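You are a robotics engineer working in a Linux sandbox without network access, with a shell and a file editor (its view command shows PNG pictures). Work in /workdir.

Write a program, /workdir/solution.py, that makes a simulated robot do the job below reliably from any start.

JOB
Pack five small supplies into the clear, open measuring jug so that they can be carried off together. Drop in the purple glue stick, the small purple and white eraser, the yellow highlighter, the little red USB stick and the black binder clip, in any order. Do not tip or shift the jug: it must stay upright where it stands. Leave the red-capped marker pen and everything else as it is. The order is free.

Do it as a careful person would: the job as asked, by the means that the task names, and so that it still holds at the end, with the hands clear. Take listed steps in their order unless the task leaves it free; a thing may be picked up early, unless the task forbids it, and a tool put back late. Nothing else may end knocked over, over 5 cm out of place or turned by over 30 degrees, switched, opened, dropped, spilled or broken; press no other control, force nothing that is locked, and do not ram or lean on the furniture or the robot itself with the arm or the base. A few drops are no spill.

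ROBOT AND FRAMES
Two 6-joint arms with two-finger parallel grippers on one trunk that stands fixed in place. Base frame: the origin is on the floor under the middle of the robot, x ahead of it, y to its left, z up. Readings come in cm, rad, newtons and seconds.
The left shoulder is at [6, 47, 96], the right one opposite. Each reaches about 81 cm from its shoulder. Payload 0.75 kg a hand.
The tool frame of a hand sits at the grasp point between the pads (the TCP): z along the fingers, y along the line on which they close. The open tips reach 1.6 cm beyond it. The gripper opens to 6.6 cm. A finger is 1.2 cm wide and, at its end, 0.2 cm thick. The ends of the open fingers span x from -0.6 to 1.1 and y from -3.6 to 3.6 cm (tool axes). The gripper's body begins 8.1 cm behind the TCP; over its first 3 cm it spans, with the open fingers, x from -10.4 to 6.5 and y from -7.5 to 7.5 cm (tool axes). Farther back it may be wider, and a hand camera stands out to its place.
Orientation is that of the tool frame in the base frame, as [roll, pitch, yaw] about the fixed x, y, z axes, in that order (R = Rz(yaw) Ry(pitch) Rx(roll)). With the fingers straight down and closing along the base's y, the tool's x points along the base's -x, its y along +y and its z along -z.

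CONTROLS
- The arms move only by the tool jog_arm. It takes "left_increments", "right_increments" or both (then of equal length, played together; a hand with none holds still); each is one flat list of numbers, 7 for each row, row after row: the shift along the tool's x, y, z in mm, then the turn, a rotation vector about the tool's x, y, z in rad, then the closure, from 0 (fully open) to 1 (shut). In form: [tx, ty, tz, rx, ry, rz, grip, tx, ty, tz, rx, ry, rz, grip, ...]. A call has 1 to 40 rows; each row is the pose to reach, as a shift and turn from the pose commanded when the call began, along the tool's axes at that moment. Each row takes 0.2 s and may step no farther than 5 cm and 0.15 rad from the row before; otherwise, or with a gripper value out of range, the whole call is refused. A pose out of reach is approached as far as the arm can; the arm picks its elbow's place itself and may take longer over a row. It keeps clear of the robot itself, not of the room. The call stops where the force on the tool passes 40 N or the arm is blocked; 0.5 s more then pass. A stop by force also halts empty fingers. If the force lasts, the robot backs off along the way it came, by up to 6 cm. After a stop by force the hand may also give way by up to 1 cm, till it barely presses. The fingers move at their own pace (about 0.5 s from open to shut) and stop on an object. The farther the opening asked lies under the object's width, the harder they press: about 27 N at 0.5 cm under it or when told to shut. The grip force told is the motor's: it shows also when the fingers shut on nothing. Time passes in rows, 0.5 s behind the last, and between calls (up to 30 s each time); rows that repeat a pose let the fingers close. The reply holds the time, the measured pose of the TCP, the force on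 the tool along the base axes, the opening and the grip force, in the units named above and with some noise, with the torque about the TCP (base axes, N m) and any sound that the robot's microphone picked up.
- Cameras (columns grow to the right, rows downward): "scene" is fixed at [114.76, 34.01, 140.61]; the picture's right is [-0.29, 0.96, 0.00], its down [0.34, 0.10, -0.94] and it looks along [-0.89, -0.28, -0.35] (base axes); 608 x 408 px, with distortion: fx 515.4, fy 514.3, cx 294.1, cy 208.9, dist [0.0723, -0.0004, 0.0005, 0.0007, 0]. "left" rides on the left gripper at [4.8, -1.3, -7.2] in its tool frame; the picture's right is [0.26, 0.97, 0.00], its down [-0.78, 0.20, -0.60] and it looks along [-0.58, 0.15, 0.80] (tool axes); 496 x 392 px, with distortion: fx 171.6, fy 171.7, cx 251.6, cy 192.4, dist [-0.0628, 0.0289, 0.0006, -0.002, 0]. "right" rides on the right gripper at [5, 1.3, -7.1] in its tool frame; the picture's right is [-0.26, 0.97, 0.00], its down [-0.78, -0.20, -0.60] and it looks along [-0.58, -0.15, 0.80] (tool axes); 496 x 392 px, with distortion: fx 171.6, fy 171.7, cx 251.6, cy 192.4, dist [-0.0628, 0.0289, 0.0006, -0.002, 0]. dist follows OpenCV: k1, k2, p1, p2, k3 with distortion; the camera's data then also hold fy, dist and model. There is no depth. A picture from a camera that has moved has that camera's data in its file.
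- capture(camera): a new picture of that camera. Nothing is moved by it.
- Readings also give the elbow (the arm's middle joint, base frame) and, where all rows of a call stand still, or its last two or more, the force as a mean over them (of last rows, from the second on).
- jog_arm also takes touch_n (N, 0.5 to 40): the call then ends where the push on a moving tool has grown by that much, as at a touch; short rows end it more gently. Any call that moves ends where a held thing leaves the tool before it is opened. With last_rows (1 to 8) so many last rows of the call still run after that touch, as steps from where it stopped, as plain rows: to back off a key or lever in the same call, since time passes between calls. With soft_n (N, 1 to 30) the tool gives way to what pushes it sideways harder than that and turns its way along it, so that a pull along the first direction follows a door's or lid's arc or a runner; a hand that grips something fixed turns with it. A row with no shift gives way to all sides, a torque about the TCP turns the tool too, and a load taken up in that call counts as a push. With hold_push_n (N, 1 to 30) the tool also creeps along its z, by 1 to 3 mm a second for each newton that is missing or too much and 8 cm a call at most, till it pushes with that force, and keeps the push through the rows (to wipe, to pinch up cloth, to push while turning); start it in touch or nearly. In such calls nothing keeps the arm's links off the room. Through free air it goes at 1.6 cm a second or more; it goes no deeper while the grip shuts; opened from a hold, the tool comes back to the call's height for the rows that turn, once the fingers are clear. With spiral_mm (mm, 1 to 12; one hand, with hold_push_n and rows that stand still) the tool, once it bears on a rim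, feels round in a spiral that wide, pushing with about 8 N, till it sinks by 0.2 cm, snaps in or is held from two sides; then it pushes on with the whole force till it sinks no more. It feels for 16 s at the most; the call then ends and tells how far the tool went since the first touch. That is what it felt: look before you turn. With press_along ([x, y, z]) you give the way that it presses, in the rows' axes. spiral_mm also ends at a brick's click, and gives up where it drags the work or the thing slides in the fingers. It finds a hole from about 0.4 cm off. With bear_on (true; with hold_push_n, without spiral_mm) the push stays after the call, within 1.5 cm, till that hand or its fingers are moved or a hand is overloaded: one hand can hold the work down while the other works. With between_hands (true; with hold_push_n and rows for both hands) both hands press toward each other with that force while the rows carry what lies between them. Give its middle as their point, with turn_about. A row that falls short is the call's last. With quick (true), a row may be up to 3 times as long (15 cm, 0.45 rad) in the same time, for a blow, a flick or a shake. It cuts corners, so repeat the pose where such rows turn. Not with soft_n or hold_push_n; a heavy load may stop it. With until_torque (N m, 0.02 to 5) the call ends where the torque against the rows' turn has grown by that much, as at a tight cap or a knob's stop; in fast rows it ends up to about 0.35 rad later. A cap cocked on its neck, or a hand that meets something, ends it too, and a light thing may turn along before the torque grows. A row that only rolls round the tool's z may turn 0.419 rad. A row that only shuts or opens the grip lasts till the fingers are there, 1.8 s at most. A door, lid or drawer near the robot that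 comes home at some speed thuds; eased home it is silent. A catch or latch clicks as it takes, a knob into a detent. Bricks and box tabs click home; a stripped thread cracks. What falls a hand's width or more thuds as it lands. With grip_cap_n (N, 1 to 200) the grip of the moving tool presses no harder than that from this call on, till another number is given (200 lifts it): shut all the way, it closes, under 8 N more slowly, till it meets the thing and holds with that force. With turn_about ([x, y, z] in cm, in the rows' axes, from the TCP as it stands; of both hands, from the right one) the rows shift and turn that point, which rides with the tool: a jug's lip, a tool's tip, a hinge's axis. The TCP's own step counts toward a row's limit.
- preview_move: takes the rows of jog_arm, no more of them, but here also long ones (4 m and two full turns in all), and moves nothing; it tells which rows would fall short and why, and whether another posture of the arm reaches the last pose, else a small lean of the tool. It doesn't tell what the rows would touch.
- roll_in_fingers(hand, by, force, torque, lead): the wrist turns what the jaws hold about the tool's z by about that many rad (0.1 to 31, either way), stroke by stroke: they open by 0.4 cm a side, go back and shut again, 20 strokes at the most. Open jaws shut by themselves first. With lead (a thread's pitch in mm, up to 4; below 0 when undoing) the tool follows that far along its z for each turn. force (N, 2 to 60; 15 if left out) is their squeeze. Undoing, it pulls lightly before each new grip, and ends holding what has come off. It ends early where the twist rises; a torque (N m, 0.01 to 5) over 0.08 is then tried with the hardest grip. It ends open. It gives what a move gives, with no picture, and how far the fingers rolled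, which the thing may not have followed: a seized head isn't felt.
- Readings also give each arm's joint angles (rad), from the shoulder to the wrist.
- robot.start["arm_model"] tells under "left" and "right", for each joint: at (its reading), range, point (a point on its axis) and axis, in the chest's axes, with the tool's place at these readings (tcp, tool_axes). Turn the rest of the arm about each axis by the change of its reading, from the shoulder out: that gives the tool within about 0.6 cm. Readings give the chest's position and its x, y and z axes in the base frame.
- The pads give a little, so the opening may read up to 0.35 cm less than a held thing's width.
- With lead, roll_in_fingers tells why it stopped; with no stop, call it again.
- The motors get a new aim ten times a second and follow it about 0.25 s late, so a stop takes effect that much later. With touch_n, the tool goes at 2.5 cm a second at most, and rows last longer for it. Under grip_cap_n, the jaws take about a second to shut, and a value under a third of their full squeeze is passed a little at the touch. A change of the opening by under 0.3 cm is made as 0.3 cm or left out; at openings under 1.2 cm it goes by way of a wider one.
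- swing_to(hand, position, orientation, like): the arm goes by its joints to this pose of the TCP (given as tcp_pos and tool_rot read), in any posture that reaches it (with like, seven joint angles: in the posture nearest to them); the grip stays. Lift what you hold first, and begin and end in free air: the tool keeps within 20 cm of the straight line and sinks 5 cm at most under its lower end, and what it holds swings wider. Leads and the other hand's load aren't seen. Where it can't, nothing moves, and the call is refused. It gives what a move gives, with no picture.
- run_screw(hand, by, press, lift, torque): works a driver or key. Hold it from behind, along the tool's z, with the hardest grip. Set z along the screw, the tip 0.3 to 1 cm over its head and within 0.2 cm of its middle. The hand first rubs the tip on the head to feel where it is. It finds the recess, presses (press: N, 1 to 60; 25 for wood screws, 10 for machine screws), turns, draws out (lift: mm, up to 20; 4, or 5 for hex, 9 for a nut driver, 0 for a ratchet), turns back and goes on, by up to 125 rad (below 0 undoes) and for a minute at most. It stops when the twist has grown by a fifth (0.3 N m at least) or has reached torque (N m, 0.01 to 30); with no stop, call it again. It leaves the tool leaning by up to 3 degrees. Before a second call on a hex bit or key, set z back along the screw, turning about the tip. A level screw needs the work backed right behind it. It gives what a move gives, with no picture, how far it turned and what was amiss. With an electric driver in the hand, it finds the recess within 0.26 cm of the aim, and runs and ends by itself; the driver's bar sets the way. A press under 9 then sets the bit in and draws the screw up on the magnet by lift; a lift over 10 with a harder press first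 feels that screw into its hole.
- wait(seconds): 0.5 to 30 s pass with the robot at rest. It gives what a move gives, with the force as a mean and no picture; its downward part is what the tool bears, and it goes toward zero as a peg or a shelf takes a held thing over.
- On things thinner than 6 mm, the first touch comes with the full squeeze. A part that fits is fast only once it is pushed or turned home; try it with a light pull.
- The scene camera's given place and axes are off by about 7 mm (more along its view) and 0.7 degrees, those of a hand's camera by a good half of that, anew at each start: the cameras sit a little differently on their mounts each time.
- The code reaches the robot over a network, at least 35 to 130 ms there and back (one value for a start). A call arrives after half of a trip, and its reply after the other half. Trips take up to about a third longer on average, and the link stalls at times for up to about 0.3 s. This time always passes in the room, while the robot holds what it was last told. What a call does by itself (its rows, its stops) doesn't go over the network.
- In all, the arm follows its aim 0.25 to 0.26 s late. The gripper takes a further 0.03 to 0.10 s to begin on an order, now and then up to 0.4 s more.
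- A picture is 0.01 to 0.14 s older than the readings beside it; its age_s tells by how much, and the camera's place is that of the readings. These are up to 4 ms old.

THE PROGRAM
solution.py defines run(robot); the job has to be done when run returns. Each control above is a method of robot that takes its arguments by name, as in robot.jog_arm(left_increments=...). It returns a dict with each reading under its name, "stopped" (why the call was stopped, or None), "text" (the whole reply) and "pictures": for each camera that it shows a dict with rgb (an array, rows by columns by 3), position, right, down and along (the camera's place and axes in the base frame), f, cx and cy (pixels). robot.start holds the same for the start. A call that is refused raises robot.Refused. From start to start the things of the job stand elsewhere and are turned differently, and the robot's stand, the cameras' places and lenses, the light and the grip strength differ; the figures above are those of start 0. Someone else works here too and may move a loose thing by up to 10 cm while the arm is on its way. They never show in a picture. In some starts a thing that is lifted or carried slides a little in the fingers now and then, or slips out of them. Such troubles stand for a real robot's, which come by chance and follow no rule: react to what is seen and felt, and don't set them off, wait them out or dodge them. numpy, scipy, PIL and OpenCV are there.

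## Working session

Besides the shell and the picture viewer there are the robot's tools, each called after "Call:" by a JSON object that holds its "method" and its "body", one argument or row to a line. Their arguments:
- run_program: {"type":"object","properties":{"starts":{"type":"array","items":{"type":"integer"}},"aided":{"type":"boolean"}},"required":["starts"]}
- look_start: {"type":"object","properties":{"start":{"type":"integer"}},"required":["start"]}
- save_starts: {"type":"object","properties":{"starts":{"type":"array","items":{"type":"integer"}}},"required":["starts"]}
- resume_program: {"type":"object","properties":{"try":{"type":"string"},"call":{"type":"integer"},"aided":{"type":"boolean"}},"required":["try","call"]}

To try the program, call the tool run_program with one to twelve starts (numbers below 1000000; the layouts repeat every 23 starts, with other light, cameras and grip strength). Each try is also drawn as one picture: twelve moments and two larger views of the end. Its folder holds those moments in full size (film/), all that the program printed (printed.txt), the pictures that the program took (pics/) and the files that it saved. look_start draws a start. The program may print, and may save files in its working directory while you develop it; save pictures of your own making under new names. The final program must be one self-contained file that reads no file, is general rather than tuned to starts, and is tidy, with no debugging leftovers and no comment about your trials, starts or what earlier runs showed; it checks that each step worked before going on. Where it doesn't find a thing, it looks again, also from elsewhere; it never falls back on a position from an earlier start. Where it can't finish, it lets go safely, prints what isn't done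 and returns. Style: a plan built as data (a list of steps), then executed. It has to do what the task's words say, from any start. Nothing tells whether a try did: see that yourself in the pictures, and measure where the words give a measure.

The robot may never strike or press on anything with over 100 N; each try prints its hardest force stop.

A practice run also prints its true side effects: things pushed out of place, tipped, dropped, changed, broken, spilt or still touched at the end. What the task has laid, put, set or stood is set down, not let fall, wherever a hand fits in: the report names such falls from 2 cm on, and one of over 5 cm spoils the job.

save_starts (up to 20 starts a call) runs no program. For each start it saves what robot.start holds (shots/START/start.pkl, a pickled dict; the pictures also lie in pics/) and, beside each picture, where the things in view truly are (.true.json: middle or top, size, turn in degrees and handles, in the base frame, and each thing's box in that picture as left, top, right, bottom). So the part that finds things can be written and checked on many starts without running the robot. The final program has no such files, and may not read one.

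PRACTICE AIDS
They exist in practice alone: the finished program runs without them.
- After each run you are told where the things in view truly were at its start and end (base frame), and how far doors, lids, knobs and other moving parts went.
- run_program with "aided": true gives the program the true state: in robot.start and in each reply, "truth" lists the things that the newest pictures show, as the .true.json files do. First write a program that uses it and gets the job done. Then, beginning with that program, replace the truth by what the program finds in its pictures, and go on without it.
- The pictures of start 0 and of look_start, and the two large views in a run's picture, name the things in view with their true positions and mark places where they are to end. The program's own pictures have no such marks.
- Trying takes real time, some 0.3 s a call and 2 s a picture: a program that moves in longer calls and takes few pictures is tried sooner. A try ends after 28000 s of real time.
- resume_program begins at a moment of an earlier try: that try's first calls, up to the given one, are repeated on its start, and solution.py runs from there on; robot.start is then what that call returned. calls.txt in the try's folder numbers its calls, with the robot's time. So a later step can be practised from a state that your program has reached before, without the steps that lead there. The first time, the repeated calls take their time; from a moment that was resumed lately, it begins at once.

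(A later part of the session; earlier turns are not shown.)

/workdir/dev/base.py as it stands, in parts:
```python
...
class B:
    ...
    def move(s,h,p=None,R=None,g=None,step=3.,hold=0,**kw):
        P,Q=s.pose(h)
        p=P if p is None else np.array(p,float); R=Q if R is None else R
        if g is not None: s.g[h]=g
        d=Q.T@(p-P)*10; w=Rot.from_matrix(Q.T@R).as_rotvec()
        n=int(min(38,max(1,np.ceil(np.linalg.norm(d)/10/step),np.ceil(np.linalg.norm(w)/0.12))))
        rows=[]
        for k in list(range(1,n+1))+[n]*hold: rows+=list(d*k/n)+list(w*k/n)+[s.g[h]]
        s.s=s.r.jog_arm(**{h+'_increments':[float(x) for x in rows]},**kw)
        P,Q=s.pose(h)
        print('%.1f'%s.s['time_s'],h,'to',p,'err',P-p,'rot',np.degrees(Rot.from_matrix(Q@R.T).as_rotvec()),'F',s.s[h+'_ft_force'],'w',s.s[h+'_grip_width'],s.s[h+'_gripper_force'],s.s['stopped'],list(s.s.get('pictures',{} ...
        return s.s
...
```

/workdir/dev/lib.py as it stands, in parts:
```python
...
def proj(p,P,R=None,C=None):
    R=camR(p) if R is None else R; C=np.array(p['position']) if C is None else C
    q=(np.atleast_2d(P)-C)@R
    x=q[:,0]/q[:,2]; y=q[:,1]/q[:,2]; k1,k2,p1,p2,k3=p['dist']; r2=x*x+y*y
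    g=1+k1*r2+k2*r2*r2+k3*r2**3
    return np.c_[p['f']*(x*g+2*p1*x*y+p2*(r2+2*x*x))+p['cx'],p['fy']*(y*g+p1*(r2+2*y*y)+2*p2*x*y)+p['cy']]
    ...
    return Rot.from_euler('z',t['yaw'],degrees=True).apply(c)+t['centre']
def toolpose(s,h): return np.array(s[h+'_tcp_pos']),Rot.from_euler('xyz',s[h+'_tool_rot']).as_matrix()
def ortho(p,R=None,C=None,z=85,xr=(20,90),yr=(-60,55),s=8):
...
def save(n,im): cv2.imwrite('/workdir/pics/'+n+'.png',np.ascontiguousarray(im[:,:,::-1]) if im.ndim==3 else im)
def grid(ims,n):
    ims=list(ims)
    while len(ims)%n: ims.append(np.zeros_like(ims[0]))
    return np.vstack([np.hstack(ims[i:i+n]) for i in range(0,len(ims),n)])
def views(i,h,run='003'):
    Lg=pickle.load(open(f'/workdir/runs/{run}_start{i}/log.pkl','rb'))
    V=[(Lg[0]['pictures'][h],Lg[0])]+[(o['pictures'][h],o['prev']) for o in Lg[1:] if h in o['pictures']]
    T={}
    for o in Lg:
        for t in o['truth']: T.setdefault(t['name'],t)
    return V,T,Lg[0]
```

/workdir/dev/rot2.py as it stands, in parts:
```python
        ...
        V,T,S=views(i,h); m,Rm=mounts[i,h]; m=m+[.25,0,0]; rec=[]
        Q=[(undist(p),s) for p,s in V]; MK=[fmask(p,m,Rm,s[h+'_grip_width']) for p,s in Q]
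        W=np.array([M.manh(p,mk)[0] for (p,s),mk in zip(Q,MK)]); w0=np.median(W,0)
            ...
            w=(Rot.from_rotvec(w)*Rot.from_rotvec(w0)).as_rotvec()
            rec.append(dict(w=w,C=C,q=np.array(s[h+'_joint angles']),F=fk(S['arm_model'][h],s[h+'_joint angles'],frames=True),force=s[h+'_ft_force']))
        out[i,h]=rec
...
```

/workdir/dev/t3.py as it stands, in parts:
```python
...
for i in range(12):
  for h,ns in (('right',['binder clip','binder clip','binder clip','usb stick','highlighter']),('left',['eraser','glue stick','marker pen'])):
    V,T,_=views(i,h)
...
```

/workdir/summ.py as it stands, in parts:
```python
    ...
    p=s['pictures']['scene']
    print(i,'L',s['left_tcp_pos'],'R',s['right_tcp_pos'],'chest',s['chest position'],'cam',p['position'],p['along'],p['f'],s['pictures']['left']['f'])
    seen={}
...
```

View /workdir/pics/z.png

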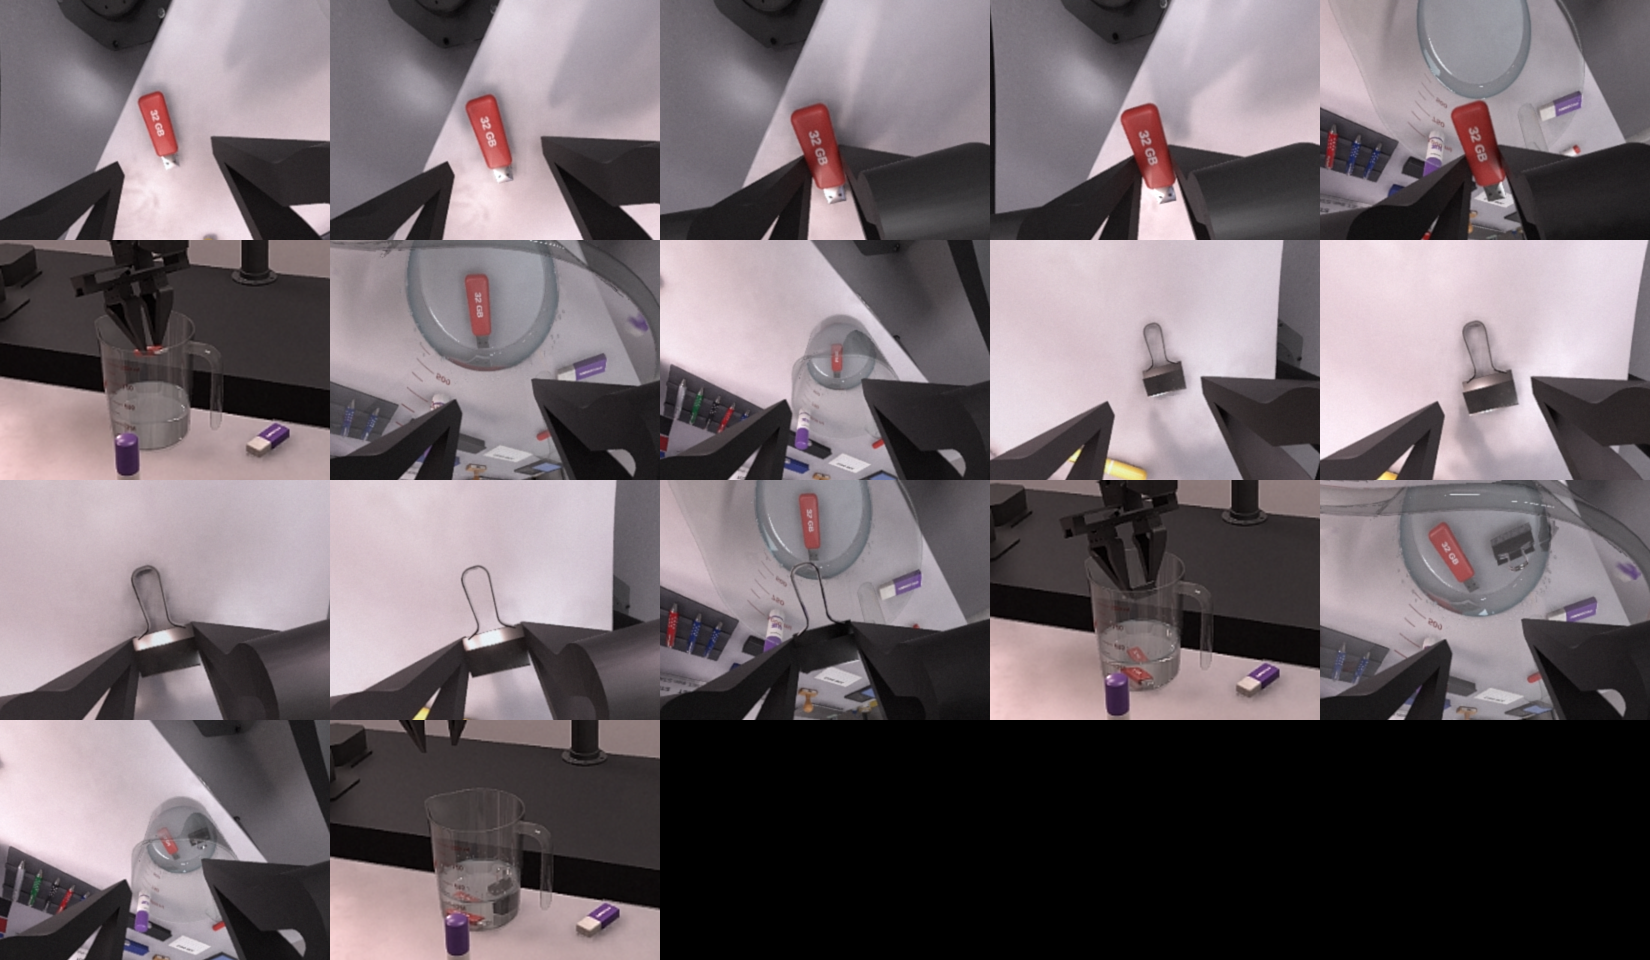

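```bash
mkdir -p /workdir/dev/src; cd /workdir/dev/src; cat > a_base.py <<'E'
"""Pack five small supplies into the measuring jug.

Lengths are in cm and angles in rad, in the base frame. A tool pose is the vector
[x, y, z, lean about x, lean about y, yaw]; with its last three at zero the fingers
point straight down and close along y.
"""
import itertools
from collections import namedtuple

import cv2
import numpy as np
from scipy.ndimage import map_coordinates
from scipy.optimize import least_squares, minimize
from scipy.spatial.transform import Rotation

UP = np.array([0.0, 0.0, 1.0])
FINGERS_DOWN = np.diag([-1.0, 1.0, -1.0])
TABLE_Z = 85.0

OPEN_WIDTH = 6.6
TIP = np.array([0.25, 0.0, 1.6])
# Cross sections of a finger: z, x from, x to, then y from and y to beyond half the opening.
FINGER_SECTIONS = np.array([
    [1.6, -0.25, 0.75, 0.0, 0.15],
    [-3.4, -2.05, 2.2, 0.45, 2.2],
    [-4.5, -2.45, 3.1, 0.55, 2.6],
    [-5.7, -2.8, 3.3, 0.6, 2.9],
    [-6.6, -2.8, 0.0, 0.6, 2.9],
])
# The outline of a finger as its hand's camera sees it: x, y beyond half the opening, z.
FINGER_OUTLINE = np.array([[1.35, 1.55, -1.5], [0.75, 0.08, 1.6], [-0.25, 0.0, 1.6], [-2.41, 0.6, -4.5]])


# ---------------------------------------------------------------- geometry

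def unit(v):
    return v / np.maximum(np.linalg.norm(v, axis=-1, keepdims=True), 1e-9)


def dot(a, b):
    return np.sum(a * b, axis=-1)


def wrap(angle, period=2 * np.pi):
    return (angle + period / 2) % period - period / 2


def turn(rotation_vector):
    return Rotation.from_rotvec(rotation_vector).as_matrix()


def heading(angle):
    return np.stack([np.cos(angle), np.sin(angle), np.zeros_like(angle)], axis=-1)


def on_table(xy, height=0.0):
    return np.array([xy[0], xy[1], TABLE_Z + height])


def combinations(*axes):
    return np.array(list(itertools.product(*axes)), dtype=float)


def box_edges(low, high, spacing=1.2):
    """Points along the twelve edges of a box."""
    axes = [np.linspace(a, b, int(np.ceil((b - a) / spacing)) + 1) for a, b in zip(low, high)]
    points = combinations(*axes)
    return points[(np.isclose(points, low) | np.isclose(points, high)).sum(axis=1) >= 2]


def orientation(pose):
    """The rotation matrix of a pose, or of each of many."""
    return turn(pose[..., 3:] * [1, 1, 0]) @ turn(pose[..., 3:] * UP) @ FINGERS_DOWN


def as_pose(position, rotation):
    fingers = rotation[..., 2]
    lean = unit(np.cross(fingers, UP)) * np.arccos(np.clip(-fingers[..., 2:], -1, 1))
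    level = turn(-lean) @ rotation @ FINGERS_DOWN
    yaw = np.arctan2(level[..., 1, :1], level[..., 0, :1])
    return np.concatenate([position, lean[..., :2], yaw], axis=-1)


def shifted(pose, shift):
    moved = np.array(pose, dtype=float)
    moved[..., :3] += shift
    return moved


def carried(poses, points):
    """Where points of the tool frame are at each pose."""
    return poses[..., None, :3] + points @ np.swapaxes(orientation(poses), -1, -2)


def line_of_poses(start, end, step, angle_step=0.1):
    change = end - start
    count = max(1.0, np.linalg.norm(change[:3]) / step, np.linalg.norm(change[3:]) / angle_step)
    return np.linspace(start, end, int(np.ceil(count)) + 1)[1:]


# ---------------------------------------------------------------- pictures

def sample(image, pixels, outside=0.0):
    return map_coordinates(image, [pixels[..., 1], pixels[..., 0]], order=1, cval=outside, output=float)


def fill_hull(mask, pixels, value=1):
    corners = np.clip(np.round(pixels), -5000, 5000).astype(np.int32)
    cv2.fillConvexPoly(mask, cv2.convexHull(corners), value)
    return mask


def grown(mask, pixels):
    kernel = cv2.getStructuringElement(cv2.MORPH_ELLIPSE, (2 * pixels + 1,) * 2)
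    return cv2.dilate(mask.astype(np.uint8), kernel) > 0


class View:
    """A picture without lens distortion, with the place of its camera."""

    def __init__(self, picture, camera):
        self.camera = camera
        self.focal = np.array([picture["f"], picture.get("fy", picture["f"])])
        self.centre = np.array([picture["cx"], picture["cy"]])
        matrix = np.array([[self.focal[0], 0, self.centre[0]], [0, self.focal[1], self.centre[1]], [0, 0, 1]])
        rgb = np.ascontiguousarray(picture["rgb"], dtype=np.uint8)
        rows, columns = rgb.shape[:2]
        distortion = np.array(picture.get("dist", np.zeros(5)), dtype=float)
        x, y = cv2.initUndistortRectifyMap(matrix, distortion, None, matrix, (columns, rows), cv2.CV_32FC1)
        self.rgb = cv2.remap(rgb, x, y, cv2.INTER_CUBIC, borderMode=cv2.BORDER_REPLICATE)
        self.grey = cv2.cvtColor(self.rgb, cv2.COLOR_RGB2GRAY)
        self.free = np.zeros((rows, columns), np.uint8)
        self.free[1:-1, 1:-1] = ((x > 0) & (x < columns - 1) & (y > 0) & (y < rows - 1))[1:-1, 1:-1]
        self.position = np.array(picture["position"], dtype=float)
        axes = np.array([picture["right"], picture["down"], picture["along"]], dtype=float)
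        self.rotation = Rotation.from_matrix(axes.T).as_matrix()

    def pixels_of(self, local):
        return local[..., :2] / np.maximum(local[..., 2:], 0.2) * self.focal + self.centre

    def project(self, points):
        return self.pixels_of((points - self.position) @ self.rotation)

    def local_rays(self, pixels):
        flat = (pixels - self.centre) / self.focal
        return unit(np.concatenate([flat, np.ones_like(flat[..., :1])], axis=-1))

    def on_level(self, pixels, height=0.0):
        """Where the pixels' rays meet the level that lies this high over the table."""
        rays = self.local_rays(pixels) @ self.rotation.T
        return self.position + rays * (TABLE_Z + height - self.position[2]) / np.minimum(rays[..., 2:], -1e-3)

    def sees(self, points):
        return sample(self.free, self.project(points)) > 0.99

    def outline(self, points):
        return fill_hull(np.zeros_like(self.free), self.project(points)) > 0

    def straight_edges(self):
        """The two ends of each straight edge, in pixels."""
        detector = cv2.createLineSegmentDetector(cv2.LSD_REFINE_STD, 0.9, 0.7, 1.5)
        found = detector.detect((255 * (self.grey / 255.0) ** 0.7).astype(np.uint8))[0]
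        ends = np.zeros((0, 2, 2)) if found is None else found.reshape(-1, 2, 2).astype(float)
        keep = np.linalg.norm(ends[:, 1] - ends[:, 0], axis=1) > 14
        for share in (0.15, 0.5, 0.85):
            keep &= sample(self.free, share * ends[:, 0] + (1 - share) * ends[:, 1]) > 0.99
        return ends[keep]

    def edge_planes(self):
        """For each straight edge, the normal of its plane through the camera, and its length."""
        ends = self.straight_edges()
        rays = self.local_rays(ends)
        return unit(np.cross(rays[:, 0], rays[:, 1])), np.linalg.norm(ends[:, 1] - ends[:, 0], axis=1)


def square_up(normals, lengths, axes, spread, guesses):
    """The small turns about each edge's axes that best make the edges run along x, y or z."""
    noise = np.hypot(0.003, 0.35 / lengths)
    effect = np.cross(axes, normals[:, None])

    def agreement(angles):
        miss = np.abs(normals + np.einsum("k,nkj->nj", angles, effect)).min(axis=1)
        return np.sqrt(lengths) @ np.exp(-0.5 * miss ** 2 / (noise ** 2 + 0.015 ** 2))

    angles = np.array(max(guesses, key=agreement))
    for sweep in range(12):
        turned = normals
        for k in reversed(range(len(angles))):
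            turned = Rotation.from_rotvec(axes[:, k] * angles[k]).apply(turned)
        nearest = np.eye(3)[np.abs(turned).argmin(axis=1)]
        miss = dot(turned, nearest)
        slope = dot(axes, np.cross(turned, nearest)[:, None])
        weight = 1 / (noise * (1 + (miss / np.hypot(2 * noise, 0.03 * 0.6 ** sweep)) ** 2)) ** 2
        stiffness = (slope.T * weight) @ slope + np.diag(4 / spread ** 2)
        angles = angles - np.linalg.solve(stiffness, slope.T @ (weight * miss) + 4 * angles / spread ** 2)
    return angles


def scene_view(picture):
    view = View(picture, "scene")
    normals, lengths = view.edge_planes()
    if len(lengths) > 20:
        axes = np.tile(np.eye(3), (len(lengths), 1, 1))
        correction = square_up(normals @ view.rotation.T, lengths, axes, np.full(3, 0.012), [np.zeros(3)])
        view.rotation = turn(correction) @ view.rotation
    return view


# ---------------------------------------------------------------- arms

class Setback(Exception):
    """A step did not work out."""


class Arm:
    """One arm with its gripper and camera. Poses are the true ones, not the motors' readings."""

    # How far off the base, shoulder, forearm, wrist bend, wrist roll and camera mount may read.
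    OFFSET_SPREAD = np.radians([1.0, 1.0, 3.5, 2.5, 3.0, 0.4, 0.4])

    def __init__(self, robot, side):
        self.robot, self.side, self.reading = robot, side, robot.start
        model = robot.start["arm_model"][side]
        points = np.array(model["point"], dtype=float)
        shoulder, elbow, wrist = points[1], points[3], points[5]
        self.shoulder = np.array(robot.start["chest position"]) + shoulder @ np.array(robot.start["chest axes"])
        self.upper_arm = np.linalg.norm(elbow - shoulder)
        self.forearm = np.linalg.norm(wrist - elbow)
        self.hand = np.linalg.norm(model["tcp"] - wrist)
        self.outward = np.sign(self.shoulder[1])
        self.offsets = np.zeros(len(self.OFFSET_SPREAD))
        self.opening = OPEN_WIDTH
        self.load = np.zeros((0, 3))
        self.mount = None
        self.edges = []

    def read(self):
        rotation = Rotation.from_euler("xyz", self.reading[self.side + "_tool_rot"]).as_matrix()
        return np.array(self.reading[self.side + "_tcp_pos"], dtype=float), rotation

    @property
    def width(self):
        return self.reading[self.side + "_grip_width"]

    @property
    def pose(self):
        position, rotation = self.read()
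        return self.unwound(as_pose(position, self.misreading(position, rotation) @ rotation))

    def bearing(self, point):
        return np.arctan2(point[..., 1] - self.shoulder[1], point[..., 0] - self.shoulder[0])

    def unwound(self, pose):
        """The same pose, with the yaw by which the wrist gets there."""
        bearing = self.bearing(pose)
        return np.concatenate([pose[..., :5], (bearing + wrap(pose[..., 5] - bearing))[..., None]], axis=-1)

    def skeleton(self, position, rotation):
        """The elbow, the wrist and the axes that the offsets turn about."""
        wrist = position - self.hand * rotation[..., 2]
        reach = np.linalg.norm(wrist - self.shoulder, axis=-1, keepdims=True)
        ahead = (wrist - self.shoulder) / reach
        across = unit(np.cross(UP, ahead))
        along = (reach ** 2 + self.upper_arm ** 2 - self.forearm ** 2) / (2 * reach)
        rise = np.sqrt(np.maximum(self.upper_arm ** 2 - along ** 2, 0))
        elbow = self.shoulder + along * ahead + rise * np.cross(ahead, across)
        forearm = unit(wrist - elbow)
        x, y, z = np.moveaxis(rotation, -1, 0)
        axes = [np.broadcast_to(UP, z.shape), across, forearm, unit(np.cross(forearm, z)), z, x, y]
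        return elbow, wrist, np.stack(axes, axis=-2)

    def misreading(self, position, rotation, joints=5):
        """The turn from the orientation that is read to the true one."""
        axes = self.skeleton(position, rotation)[2]
        total = np.eye(3)
        for k in range(joints):
            total = total @ turn(axes[..., k, :] * self.offsets[k])
        return total

    def as_read(self, poses):
        position, wanted = poses[..., :3], orientation(poses)
        rotation = wanted
        for _ in range(2):
            rotation = np.swapaxes(self.misreading(position, rotation), -1, -2) @ wanted
        return position, rotation

    def slack(self, poses):
        """What is left to the arm's limits (cm, or steps of 0.1 rad): in stretch, and in all."""
        _, wrist, axes = self.skeleton(*self.as_read(poses))
        _, across, forearm, bend_axis, z, _, y = np.moveaxis(axes, -2, 0)
        reach = self.upper_arm + self.forearm - 1.2 - np.linalg.norm(wrist - self.shoulder, axis=-1)
        bend = np.arccos(np.clip(dot(forearm, z), -1, 1))
        twist = np.arccos(np.clip(dot(across, bend_axis), -1, 1))
        yaw = poses[..., 5] - self.bearing(poses)
        roll = yaw + wrap(np.arctan2(dot(np.cross(y, bend_axis), z), dot(y, bend_axis)) - yaw)
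        stretch = np.minimum(reach, 10 * (2.13 - bend))
        return stretch, np.min([stretch, 10 * (bend - 0.4), 10 * (1.4 - twist), 10 * (2.95 - np.abs(roll))], axis=0)

    def within_reach(self, poses):
        """The poses with the fingers leant away from the shoulder as far as the arm needs it."""
        poses = np.array(poses, dtype=float)
        for _ in range(30):
            short = np.maximum(-self.slack(poses)[0], 0)
            if short.max() < 0.05:
                break
            poses[..., 3:] += np.cross(heading(self.bearing(poses)), UP) * np.minimum(0.05 * short, 0.1)[..., None]
        return poses

    def follow(self, poses, **options):
        """Move through the poses, one row each. Returns why the move was stopped, if it was."""
        for first in range(0, len(poses), 40):
            position, rotation = self.read()
            positions, rotations = self.as_read(poses[first:first + 40])
            wanted = np.hstack([10 * (positions - position) @ rotation,
                                Rotation.from_matrix(rotation.T @ rotations).as_rotvec()])
            rows = np.hstack([wanted, np.full((len(wanted), 1), 1 - self.opening / OPEN_WIDTH)])
            self.reading = self.robot.jog_arm(**{self.side + "_increments": rows.ravel().tolist()}, **options)
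            if self.reading["stopped"]:
                return self.reading["stopped"]
        return None

    def snapshot(self, picture=None):
        """A picture of this hand's camera, with the hand's readings."""
        picture = picture or self.robot.capture(camera=self.side)["pictures"][self.side]
        return View(picture, self.side), *self.read(), self.width

    def calibrate(self, snapshots):
        """Learn the camera's place from the open fingers and the offsets from the room's edges."""
        self.mount = self.find_mount(snapshots)
        for snapshot in snapshots:
            self.note_edges(*snapshot)
        steps = np.radians(np.arange(-9, 9.1, 1.5))
        self.fit_offsets(combinations([0], [0], steps, steps[1:-1], steps, [0], [0]))
        return [self.place_camera(*snapshot[:3]) for snapshot in snapshots]

    def look(self):
        snapshot = self.snapshot()
        self.note_edges(*snapshot)
        self.fit_offsets([self.offsets])
        return self.place_camera(*snapshot[:3])

    def find_mount(self, snapshots):
        lens = snapshots[0][0]
        given = np.mean([(view.position - at) @ rotation for view, at, rotation, _ in snapshots], axis=0)
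        axes = Rotation.from_matrix([rotation.T @ view.rotation for view, _, rotation, _ in snapshots])
        axes = axes.mean().as_matrix()
        blend = np.mean([view.grey for view, _, _, _ in snapshots], axis=0)
        points, normals = [], []
        for side in (-1, 1):
            corners = (FINGER_OUTLINE + [0, OPEN_WIDTH / 2, 0]) * [1, side, 1]
            for a, b, count in zip(corners, corners[1:], (10, 4, 12)):
                along = side * unit(lens.pixels_of((b - given) @ axes) - lens.pixels_of((a - given) @ axes))
                points.extend(np.linspace(a, b, count + 2)[1:-1])
                normals.extend([[-along[1], along[0]]] * count)
        points, normals = np.array(points), np.array(normals)

        def contrast(places, image, gap):
            pixels = lens.pixels_of((points - places[..., None, :]) @ axes)
            outer, inner = sample(image, pixels + gap * normals), sample(image, pixels - gap * normals)
            return np.mean((outer - inner) / np.sqrt(outer + inner + 10), axis=-1)

        steps = np.arange(-1.8, 1.81, 0.15)
        places = given + combinations(steps, steps, steps)
        rough = places[contrast(places, cv2.GaussianBlur(blend, (0, 0), 1.5), 3).argmax()]
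        sharp = cv2.GaussianBlur(blend, (0, 0), 0.8)
        simplex = np.vstack([rough, rough + 0.1 * np.eye(3)])
        best = minimize(lambda place: -contrast(place, sharp, 1), rough, method="Nelder-Mead",
                        options={"initial_simplex": simplex, "xatol": 0.005})
        return best.x, axes

    def note_edges(self, view, position, rotation, width):
        """Blank out the gripper and its load, and keep the straight edges of the rest."""
        place, axes = self.mount
        view.free[int(0.86 * len(view.free)):] = 0
        for side, k in itertools.product((-1, 1), range(len(FINGER_SECTIONS) - 1)):
            corners = [[x, side * (width / 2 + y), z + 0.1] for z, x0, x1, y0, y1 in FINGER_SECTIONS[k:k + 2]
                       for x in (x0 - 0.12, x1 + 0.12) for y in (y0 - 0.12, y1 + 0.12)]
            fill_hull(view.free, view.pixels_of((corners - place) @ axes), 0)
        if len(self.load):
            fill_hull(view.free, view.pixels_of((self.load - place) @ axes), 0)
        if position[2] > TABLE_Z + 15:
            normals, lengths = view.edge_planes()
            joint_axes = np.tile(self.skeleton(position, rotation)[2], (len(lengths), 1, 1))
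            self.edges.append((normals @ (rotation @ axes).T, lengths, joint_axes))

    def fit_offsets(self, guesses):
        normals, lengths, axes = (np.concatenate(column) for column in zip(*self.edges))
        if len(lengths) > 20:
            self.offsets = square_up(normals, lengths, axes, self.OFFSET_SPREAD, guesses)

    def place_camera(self, view, position, rotation):
        place, axes = self.mount
        view.position = position + self.misreading(position, rotation) @ rotation @ place
        view.rotation = self.misreading(position, rotation, len(self.offsets)) @ rotation @ axes
        return view


E
cd ..; cat > off.py <<'E'
from lib import *
import glob,types,time
S=types.ModuleType('S'); import sys; sys.modules['S']=S
src=''.join(open(f).read() for f in sorted(glob.glob('/workdir/dev/src/*.py'))); open('/tmp/S.py','w').write(src)
exec(compile(src,'/tmp/S.py','exec'),S.__dict__)
def load(i,h,use=(0,1,2,3,4)):
    V,T,St=views(i,h); a=S.Arm(types.SimpleNamespace(start=St),h); sn=[]
    for p,s in V: a.reading=s; sn.append(a.snapshot(p))
    a.calibrate([sn[k] for k in use]); o1=a.offsets.copy()
    for k in range(len(sn)):
        if k not in use: a.note_edges(*sn[k])
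    a.fit_offsets([a.offsets])
    return a,[a.place_camera(*s[:3]) for s in sn],T,sn,o1,St
if __name__=='__main__':
    mounts=pickle.load(open('mounts.pkl','rb')); rots=pickle.load(open('rots.pkl','rb')); D={}
    for i in range(12):
        for h in('left','right'):
            t=time.time(); a,V,T,sn,o1,St=load(i,h)
            e=[np.degrees(Rot.from_matrix(a.misreading(s[1],s[2],7)).as_rotvec()-r['w']) for s,r in zip(sn,rots[i,h])]
            print(i,h,a.mount[0]-mounts[i,h][0]-[.25,0,0],np.degrees(a.offsets),'d %.2f'%np.degrees(abs(a.offsets-o1).max()),np.median(np.abs(e),0),'%.1f'%(time.time()-t))
            for v,s in zip(V,sn): v.tool=s[1:3]; v.sk=a.skeleton(*s[1:3]); v.off=a.offsets; v.sh=a.shoulder
            D[i,h]=V
        Lg=pickle.load(open(f'/workdir/runs/003_start{i}/log.pkl','rb'))
        D[i,'scene']=[S.scene_view(Lg[-1]['pictures']['scene'])]; D[i,'T']=T
    pickle.dump(D,open('/tmp/views.pkl','wb'))
E
python3 off.py
```

```text
0 left [-0.    0.02  0.01] [ 0.86  0.14 -2.69  0.64 -0.85 -0.2   0.05] d 0.25 [0.08 0.17 0.11] 0.4
0 right [ 0.02 -0.01  0.05] [ 0.71  0.24 -2.95  0.32  2.25 -0.28  0.36] d 0.42 [0.04 0.23 0.09] 0.4
1 left [-0.02  0.    0.04] [-0.04 -0.07 -2.17  1.94 -1.46  0.18 -0.12] d 0.42 [0.14 0.11 0.06] 0.4
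1 right [ 0.02 -0.06  0.03] [ 0.25 -0.06 -0.34 -1.34 -1.26  0.14  0.2 ] d 0.22 [0.09 0.22 0.05] 0.4
2 left [0.01 0.06 0.01] [-1.15 -0.17  3.27 -1.09 -1.91 -0.51 -0.06] d 0.96 [0.1  0.24 0.06] 0.4
2 right [ 0.01 -0.1   0.03] [ 0.27  0.26 -0.39  0.82  3.85  0.32  0.07] d 0.29 [0.09 0.08 0.05] 0.4
3 left [-0.03  0.01  0.01] [ 0.76 -0.11 -2.86  0.99 -0.48 -0.12 -0.2 ] d 0.48 [0.14 0.1  0.09] 0.4
3 right [0.04 0.01 0.09] [ 0.89  0.44 -2.67  3.93  1.98 -0.09  0.59] d 0.52 [0.04 0.14 0.04] 0.4
4 left [ 0.01 -0.    0.05] [ 0.61 -0.19 -2.73 -3.62 -0.25 -0.18  0.15] d 0.65 [0.11 0.11 0.08] 0.4
4 right [ 0.01 -0.04  0.03] [ 1.03 -0.   -3.77  0.51 -3.61  0.07  0.13] d 0.36 [0.08 0.18 0.07] 0.4
5 left [-0.02  0.08 -0.04] [-0.78  0.12  2.53  0.12  1.51 -0.34 -0.36] d 0.73 [0.1  0.14 0.07] 0.4
5 right [-0.03 -0.02 -0.01] [ 1.51  0.16 -6.17 -1.36 -1.08  0.19 -0.26] d 1.06 [0.08 0.13 0.06] 0.4
6 left [-0.02 -0.01 -0.03] [ 1.89 -0.36 -6.76  0.5   0.08  0.23 -0.23] d 1.03 [0.08 0.1  0.06] 0.4
6 right [-0.02 -0.01  0.01] [-0.   -0.19  0.16 -0.7  -3.05  0.37 -0.29] d 0.14 [0.11 0.15 0.04] 0.4
7 left [-0.03  0.03  0.05] [ 0.57  0.29 -2.32 -0.79 -1.32 -0.17 -0.16] d 0.45 [0.1  0.1  0.04] 0.4
7 right [-0.04 -0.05 -0.02] [-0.02  0.36  0.51  1.09 -2.    0.38 -0.32] d 0.15 [0.09 0.25 0.13] 0.4
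8 left [-0.04 -0.02  0.01] [-1.   -0.16  1.94  0.95 -3.38  0.09 -0.22] d 0.60 [0.12 0.12 0.07] 0.4
8 right [-0.03  0.01 -0.01] [ 0.09 -0.1  -1.02 -0.86 -3.18  0.31 -0.09] d 0.14 [0.06 0.18 0.06] 0.4
9 left [ 0.02  0.06 -0.02] [ 0.25  0.07 -0.84 -1.13 -2.02 -0.19 -0.02] d 0.24 [0.14 0.14 0.08] 0.4
9 right [ 0.   -0.07 -0.01] [ 0.47 -0.07 -0.76  0.5   2.75  0.23 -0.09] d 0.42 [0.15 0.22 0.08] 0.4
10 left [-0.01  0.06  0.07] [-0.39 -0.17 -1.47  1.01 -4.83 -0.06  0.03] d 0.26 [0.23 0.26 0.07] 0.4
10 right [-0.03  0.    0.03] [-0.52 -0.35  3.11 -0.76 -2.03 -0.2  -0.21] d 0.22 [0.09 0.16 0.08] 0.4
11 left [ 0.01 -0.01  0.03] [-0.36  0.19  1.68 -1.36  0.77  0.37  0.16] d 0.27 [0.15 0.2  0.08] 0.4
11 right [-0.01 -0.04 -0.04] [ 0.25  0.06 -0.61 -0.07  0.48 -0.18 -0.39] d 0.34 [0.09 0.22 0.05] 0.4
```

```bash
cd /workdir/dev/src; cat > b_see.py <<'E'
# ---------------------------------------------------------------- finding the bench

def find_bench(views):
    """The near left corner of the table top: its edges are bright inside and dark outside."""
    corner = []
    for axis, inward, low, high in ((0, 1, 15.0, 45.0), (1, -1, 35.0, 85.0)):
        places, weights = [], []
        for view in views:
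            ends = view.on_level(view.straight_edges())
            run, middle = np.abs(ends[:, 1] - ends[:, 0]), ends.mean(axis=1)
            step = inward * np.eye(3)[axis]
            inside, outside = ([sample(view.grey, view.project(middle + side * depth * step), np.nan)
                                for depth in (1, 3, 6)] for side in (1, -1))
            distance = np.linalg.norm(middle - view.position, axis=1)
            keep = ((run[:, axis] < 0.06 * run[:, 1 - axis]) & (middle[:, axis] > low) & (middle[:, axis] < high)
                    & (np.min(inside, axis=0) > 1.1 * np.max(outside, axis=0)) & (distance < 65))
            places.extend(middle[keep, axis])
            weights.extend((run[:, 1 - axis] / distance ** 2)[keep])
        if not places:
            return None
        places, weights = np.array(places), np.array(weights)
        agree = np.abs(places - places[:, None]) < 1.0
        corner.append(np.average(places, weights=weights * agree[(agree @ weights).argmax()]))
    return np.array(corner)


# ---------------------------------------------------------------- finding the small things

# One way in which a thing can rest. Length, width and height are those of its coloured part;
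# the fingers close across the width, and the plain tail goes on from one end of the length.
Form = namedtuple("Form", "name colour shape length width height tail")
FORMS = [
    Form("glue stick", "purple", "upright", 2.4, 2.4, 3.6, 6.1),
    Form("glue stick", "purple", "round", 3.6, 2.4, 2.4, 6.1),
    Form("eraser", "purple", "block", 3.8, 2.2, 1.2, 2.3),
    Form("eraser", "purple", "block", 3.8, 1.2, 2.2, 2.3),
    Form("highlighter", "yellow", "round", 11.2, 1.6, 1.6, 0.9),
    Form("USB stick", "red", "round", 4.4, 1.9, 0.9, 1.4),
    Form("marker pen", "red", "round", 4.5, 1.8, 1.8, 8.9),
    Form("binder clip", "black", "round", 2.0, 3.2, 1.7, 3.3),
    Form("binder clip", "black", "block", 1.6, 1.5, 3.2, 3.5),
]
# A thing on the table: the place of its coloured part, and the direction of its tail.
Thing = namedtuple("Thing", "form xy yaw")
Sighting = namedtuple("Sighting", "thing view patch misfit doubt tail_lead")
COLOUR_LIMITS = {"purple": 0.14, "yellow": 0.14, "red": 0.25, "black": 0.42}
COMPASS = heading(np.linspace(0, 2 * np.pi, 24, endpoint=False))[:, :2]


def colour_level(form):
    return form.height / 2 + (form.tail if form.shape == "upright" else 0.0)


def from_thing(thing, points):
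    return on_table(thing.xy) + points @ turn(thing.yaw * UP).T


def coloured_part(form):
    """Points that span the coloured part, in the thing's own axes."""
    if form.shape == "block":
        points = combinations((-1, 1), (-1, 1), (-1, 1))
    else:
        points = np.array([[end, a, b] for end in (-1, 1) for a, b in COMPASS[::2]])
        points = np.roll(points, 2 if form.shape == "upright" else int(form.width > form.length), axis=1)
    return points * [form.length / 2, form.width / 2, form.height / 2] + colour_level(form) * UP


def whole_box(form):
    """Two opposite corners of the whole thing, in its own axes."""
    low = np.array([-form.length / 2, -form.width / 2, 0.0])
    high = np.array([form.length / 2, form.width / 2, form.height])
    high[2 if form.shape == "upright" else 0] += form.tail
    return low, high


def colour_strength(view, colour, bench):
    """How strongly each pixel has the colour, with the table top taken as white."""
    rgb = cv2.GaussianBlur(view.rgb.astype(np.float32), (0, 0), 0.8)
    if colour == "black":
        value = rgb.max(axis=2) + 4
        size = int(9 * view.focal[0] / max(view.position[2] - TABLE_Z, 8)) | 1
        return (1 - value / cv2.morphologyEx(value, cv2.MORPH_CLOSE, np.ones((size, size)))) * view.free
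    table = on_table(bench) + combinations(np.arange(1, 26), np.arange(-110, 0, 2), [0])
    pixels = view.project(table[view.sees(table)]).astype(int)
    white = np.median(rgb[pixels[:, 1], pixels[:, 0]] if len(pixels) > 10 else rgb[view.free > 0], axis=0) + 1
    red, green, blue = np.moveaxis(rgb / white, -1, 0)
    excess = {"red": red - np.maximum(green, blue) - np.abs(green - blue),
              "yellow": np.minimum(red, green) - blue,
              "purple": np.minimum(2 * (red - green), blue - green)}[colour]
    return excess / (np.max([red, green, blue], axis=0) + 0.12) * view.free


def patches(view, strength, colour):
    """The rim pixels of each patch of the colour."""
    limit = COLOUR_LIMITS[colour]
    grain = max(1, round(0.15 * view.focal[0] / max(view.position[2] - TABLE_Z, 8)))
    mask = strength > limit
    if colour == "black":
        mask = grown(~grown(~mask, grain), grain)
    count, labels, stats, _ = cv2.connectedComponentsWithStats(
        grown(mask, 2 * grain if colour == "yellow" else 0).astype(np.uint8))
    for label in range(1, count):
        patch = (labels == label) & mask if stats[label, cv2.CC_STAT_AREA] >= 20 else None
        if patch is not None and patch.sum() >= 20:
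            patch &= strength > 0.5 * np.percentile(strength[patch], 80)
            yield cv2.convexHull(cv2.findNonZero(patch.astype(np.uint8)))[:, 0].astype(float)


def fit_form(view, rim, form, guess=None):
    """Lay the form's outline onto a patch. Returns the thing, the misfit and the share that is hidden."""
    spans = rim @ COMPASS.T
    seen = spans.max(axis=0) + 0.3
    at_border = sample(grown(view.free == 0, 2).astype(np.uint8), rim, 1.0) > 0.5
    hidden = at_border[spans.argmax(axis=0)]
    flat = view.on_level(rim, colour_level(form))
    if guess is None:
        middle, (a, b), angle = cv2.minAreaRect(flat[:, :2].astype(np.float32))
        guess = Thing(form, middle, np.radians(angle + 90 * ((b > a) == (form.length > form.width))))
    start, points = np.array([*guess.xy, guess.yaw]), coloured_part(form)
    ball = view.project(flat.mean(axis=0) + 0.5 * np.eye(3)) - view.project(flat.mean(axis=0) - 0.5 * np.eye(3))
    scale = np.linalg.norm(ball @ COMPASS.T, axis=0)

    def misses(place):
        miss = (view.project(from_thing(Thing(form, place[:2], place[2]), points)) @ COMPASS.T).max(axis=0) - seen
        return np.append(np.where(hidden, np.minimum(miss, 0), miss) / scale, 0.1 * (place - start))

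    best = least_squares(misses, start, method="lm", max_nfev=60)
    misfit = np.sqrt(np.sum(best.fun[:-3] ** 2) / max(np.sum(~hidden), 1))
    return Thing(form, best.x[:2], best.x[2]), misfit, hidden.mean()


def relief(view, thing, near, far):
    """How much the strip from near to far along a thing's axis stands out from the table beside it."""
    across = np.linspace(-1, 1, 21) * (min(thing.form.width, thing.form.length) / 2 + 0.9)
    points = from_thing(thing, combinations(np.linspace(near, far, 7), across, [thing.form.height / 2]))
    whole = view.sees(points).reshape(7, -1).all(axis=1)
    if whole.sum() < 3:
        return np.nan
    profile = np.median(np.log(sample(view.grey, view.project(points)).reshape(7, -1)[whole] + 8), axis=0)
    return np.ptp(profile - np.linspace(profile[0], profile[-1], len(profile)))


E
cd ..; cat > t4.py <<'E'
from off import *
D=pickle.load(open('/tmp/views.pkl','rb'))
TF={'glue stick':(0,0,0),'eraser':(2,-1.0,0),'highlighter':(4,.4,180),'usb stick':(5,-.65,0),'marker pen':(6,4.4,180),'binder clip':(7,-1.65,90)}
def true_thing(t):
    k,o,dy=TF[t['name']]; a=np.radians(t['yaw']+(90 if dy==90 else 0))
    return S.Thing(S.FORMS[k],np.array(t['centre'][:2])+o*np.array([np.cos(a),np.sin(a)]),np.radians(t['yaw']+dy))
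if __name__=='__main__':
  rec=[]
  for i in range(12):
    T=D[i,'T']; b=S.find_bench(D[i,'left'][:4]+D[i,'right'][:4]); print(i,b-T['marker pen']['centre'][:2])
    TT=[true_thing(T[n]) for n in TF]
    for h in('left','right'):
      for vi,v in enumerate(D[i,h][:13]):
        for c in S.COLOUR_LIMITS:
            st=S.colour_strength(v,c,b); Pt=list(S.patches(v,st,c))
            for t in TT:
                if t.form.colour!=c: continue
                pts=S.from_thing(t,S.coloured_part(t.form)); d=np.linalg.norm(pts.mean(0)-v.position)
                if not v.sees(pts).all() or d>50: continue
                u=v.project(pts).mean(0); near=[r for r in Pt if np.linalg.norm(v.on_level(r,S.colour_level(t.form)).mean(0)[:2]-t.xy)<2.5+t.form.length/4]
                if not near: print('miss',i,h,vi,t.form.name,round(d)); continue
                r=max(near,key=lambda r:cv2.contourArea(r.astype('f4')))
                th,mf,hid=S.fit_form(v,r,t.form)
                th=th._replace(yaw=t.yaw+S.wrap(th.yaw-t.yaw,np.pi)); f=t.form; L=f.length/2
                oth=[S.fit_form(v,r,g)[1] for g in S.FORMS if g.colour==c]
                rec.append(dict(i=i,h=h,vi=vi,n=f.name,d=d,e=th.xy-t.xy,ea=S.turn(-t.yaw*S.UP)[:2,:2]@(th.xy-t.xy),dy=th.yaw-t.yaw,mf=mf,hid=hid,oth=oth,p=S.on_table(t.xy,S.colour_level(f)),
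                   rel=[S.relief(v,th,s*(L+.3*f.tail),s*(L+.85*f.tail)) for s in(1,-1)]+[S.relief(v,th,s*(L+3),s*(L+5.5)) for s in(1,-1)]))
  pickle.dump(rec,open('/tmp/rec.pkl','wb'))
  for n in set(r['n'] for r in rec):
    R=[r for r in rec if r['n']==n and r['hid']==0]; g=lambda k:np.array([r[k] for r in R])
    print(n,len(R),'bias',np.median(g('ea'),0),'err',np.percentile(np.linalg.norm(g('e'),axis=1),[50,90,100]),'yaw',np.percentile(np.degrees(abs(g('dy'))),[50,90,100]),'mf',np.percentile(g('mf'),[50,90,100]))
    print('   other',*np.percentile(g('oth'),[10,50],axis=0),' relief',*np.nanpercentile(g('rel'),[5,50,95],axis=0).T)
E
time python3 t4.py
```

```text
0 [-14.33  31.18]
miss 0 right 9 marker pen 50
miss 0 right 10 marker pen 42
1 [-13.95  30.85]
2 [-14.22  30.63]
miss 2 right 6 binder clip 39
miss 2 right 9 eraser 38
3 [-14.31  31.01]
4 [-14.12  31.19]
5 [-14.2   30.71]
6 [-13.81  15.7 ]
7 [-14.11  31.08]
8 [-14.01  30.5 ]
9 [-14.08  31.15]
10 [-13.6   30.64]
11 [-14.1   15.56]
USB stick 109 bias [0.04 0.09] err [0.36 0.83 1.59] yaw [ 1.46  6.11 59.81] mf [0.15 0.31 0.64]
   other [0.11 0.18] [0.15 0.23]  relief [0.4  0.78 1.04] [0.02 0.05 0.23] [0.01 0.02 0.43] [0.01 0.02 0.36]
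marker pen 110 bias [-0.2   0.03] err [0.41 0.89 2.65] yaw [ 1.18  3.71 67.56] mf [0.18 0.25 0.73]
   other [0.09 0.11] [0.11 0.18]  relief [0.27 0.56 0.9 ] [0.01 0.02 0.23] [0.31 0.55 0.89] [0.01 0.02 0.2 ]
binder clip 104 bias [0.25 0.05] err [0.47 1.04 2.52] yaw [ 2.31 43.11 88.02] mf [0.15 0.33 0.87]
   other [0.09 0.27] [0.15 0.37]  relief [0.05 0.37 0.54] [0.02 0.03 0.08] [0.01 0.02 0.12] [0.01 0.02 0.07]
glue stick 129 bias [-0.    0.06] err [0.51 1.   2.14] yaw [50.36 83.25 89.92] mf [0.11 0.25 0.59]
   other [0.06 0.23 0.26 0.39] [0.11 0.48 0.57 0.57]  relief [0.01 0.05 0.32] [0.01 0.06 0.56] [0.01 0.04 0.36] [0.01 0.07 0.58]
highlighter 113 bias [-0.18 -0.1 ] err [0.38 1.01 2.68] yaw [0.48 1.46 5.35] mf [0.09 0.23 0.47]
   other [0.06] [0.09]  relief [0.13 0.34 0.58] [0.03 0.12 0.4 ] [0.01 0.02 0.41] [0.01 0.02 0.59]
eraser 106 bias [-0.02 -0.11] err [0.47 0.99 2.92] yaw [ 1.77  9.09 89.36] mf [0.27 0.48 1.13]
   other [0.24 0.14 0.17 0.17] [0.45 0.26 0.27 0.28]  relief [0.27 0.54 0.94] [0.02 0.09 0.61] [0.01 0.04 0.58] [0.01 0.05 0.51]
real	0m21.457s
user	0m19.959s
sys	0m2.048s
```

```bash
cd /workdir/dev; python3 - <<'E'
import re
s=open('src/b_see.py').read()
s=s.replace("""            places.extend(middle[keep, axis])""","""            if corner:
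                keep &= np.abs(ends[..., 0].min(axis=1) - corner[0] - 9) < 13
            places.extend(middle[keep, axis])""")
open('src/b_see.py','w').write(s)
E
cat > t5.py <<'E'
from t4 import *
rec=pickle.load(open('/tmp/rec.pkl','rb')); ims=[]
for i in range(12): print(S.find_bench(D[i,'left'][:4]+D[i,'right'][:4])-D[i,'T']['marker pen']['centre'][:2],end='')
for n in['eraser','USB stick','binder clip','glue stick']:
    R=sorted([r for r in rec if r['n']==n and r['hid']==0 and r['d']<42],key=lambda r:r['mf'])
    for r in [R[int(q*(len(R)-1))] for q in(.3,.5,.6,.7,.8,.9,.95,.98,1)]:
        v=D[r['i'],r['h']][r['vi']]; t=true_thing(D[r['i'],'T'][n.lower()]); b=np.array(D[r['i'],'T']['marker pen']['centre'][:2])+[-14,31]
        st=S.colour_strength(v,t.form.colour,b); u=v.project(r['p'])
        rim=min(S.patches(v,st,t.form.colour),key=lambda q:np.linalg.norm(q.mean(0)-u)); th=S.fit_form(v,rim,t.form)[0]
        im=cv2.resize(cv2.getRectSubPix(v.rgb,(66,66),tuple(map(float,u))),None,fx=3,fy=3,interpolation=cv2.INTER_CUBIC)
        for q,c in((rim,(0,255,0)),(v.project(S.from_thing(th,S.coloured_part(t.form))),(0,200,255))):
            cv2.polylines(im,[cv2.convexHull(((q-u)*3+98.5).round().astype('i4'))],True,c)
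        cv2.putText(im,'%d %s%d %.2f d%d'%(r['i'],r['h'][0],r['vi'],r['mf'],r['d']),(2,12),0,.45,(255,255,0)); ims.append(im)
save('z',grid(ims,9))
E
python3 t5.py
```

```text
[-14.33  31.17][-13.95  30.88][-14.22  30.62][-14.31  31.  ][-14.12  31.19][-14.2   30.71][-13.81  31.35][-14.11  31.07][-14.01  30.51][-14.08  31.15][-13.6   30.64][-14.1   30.76]
```

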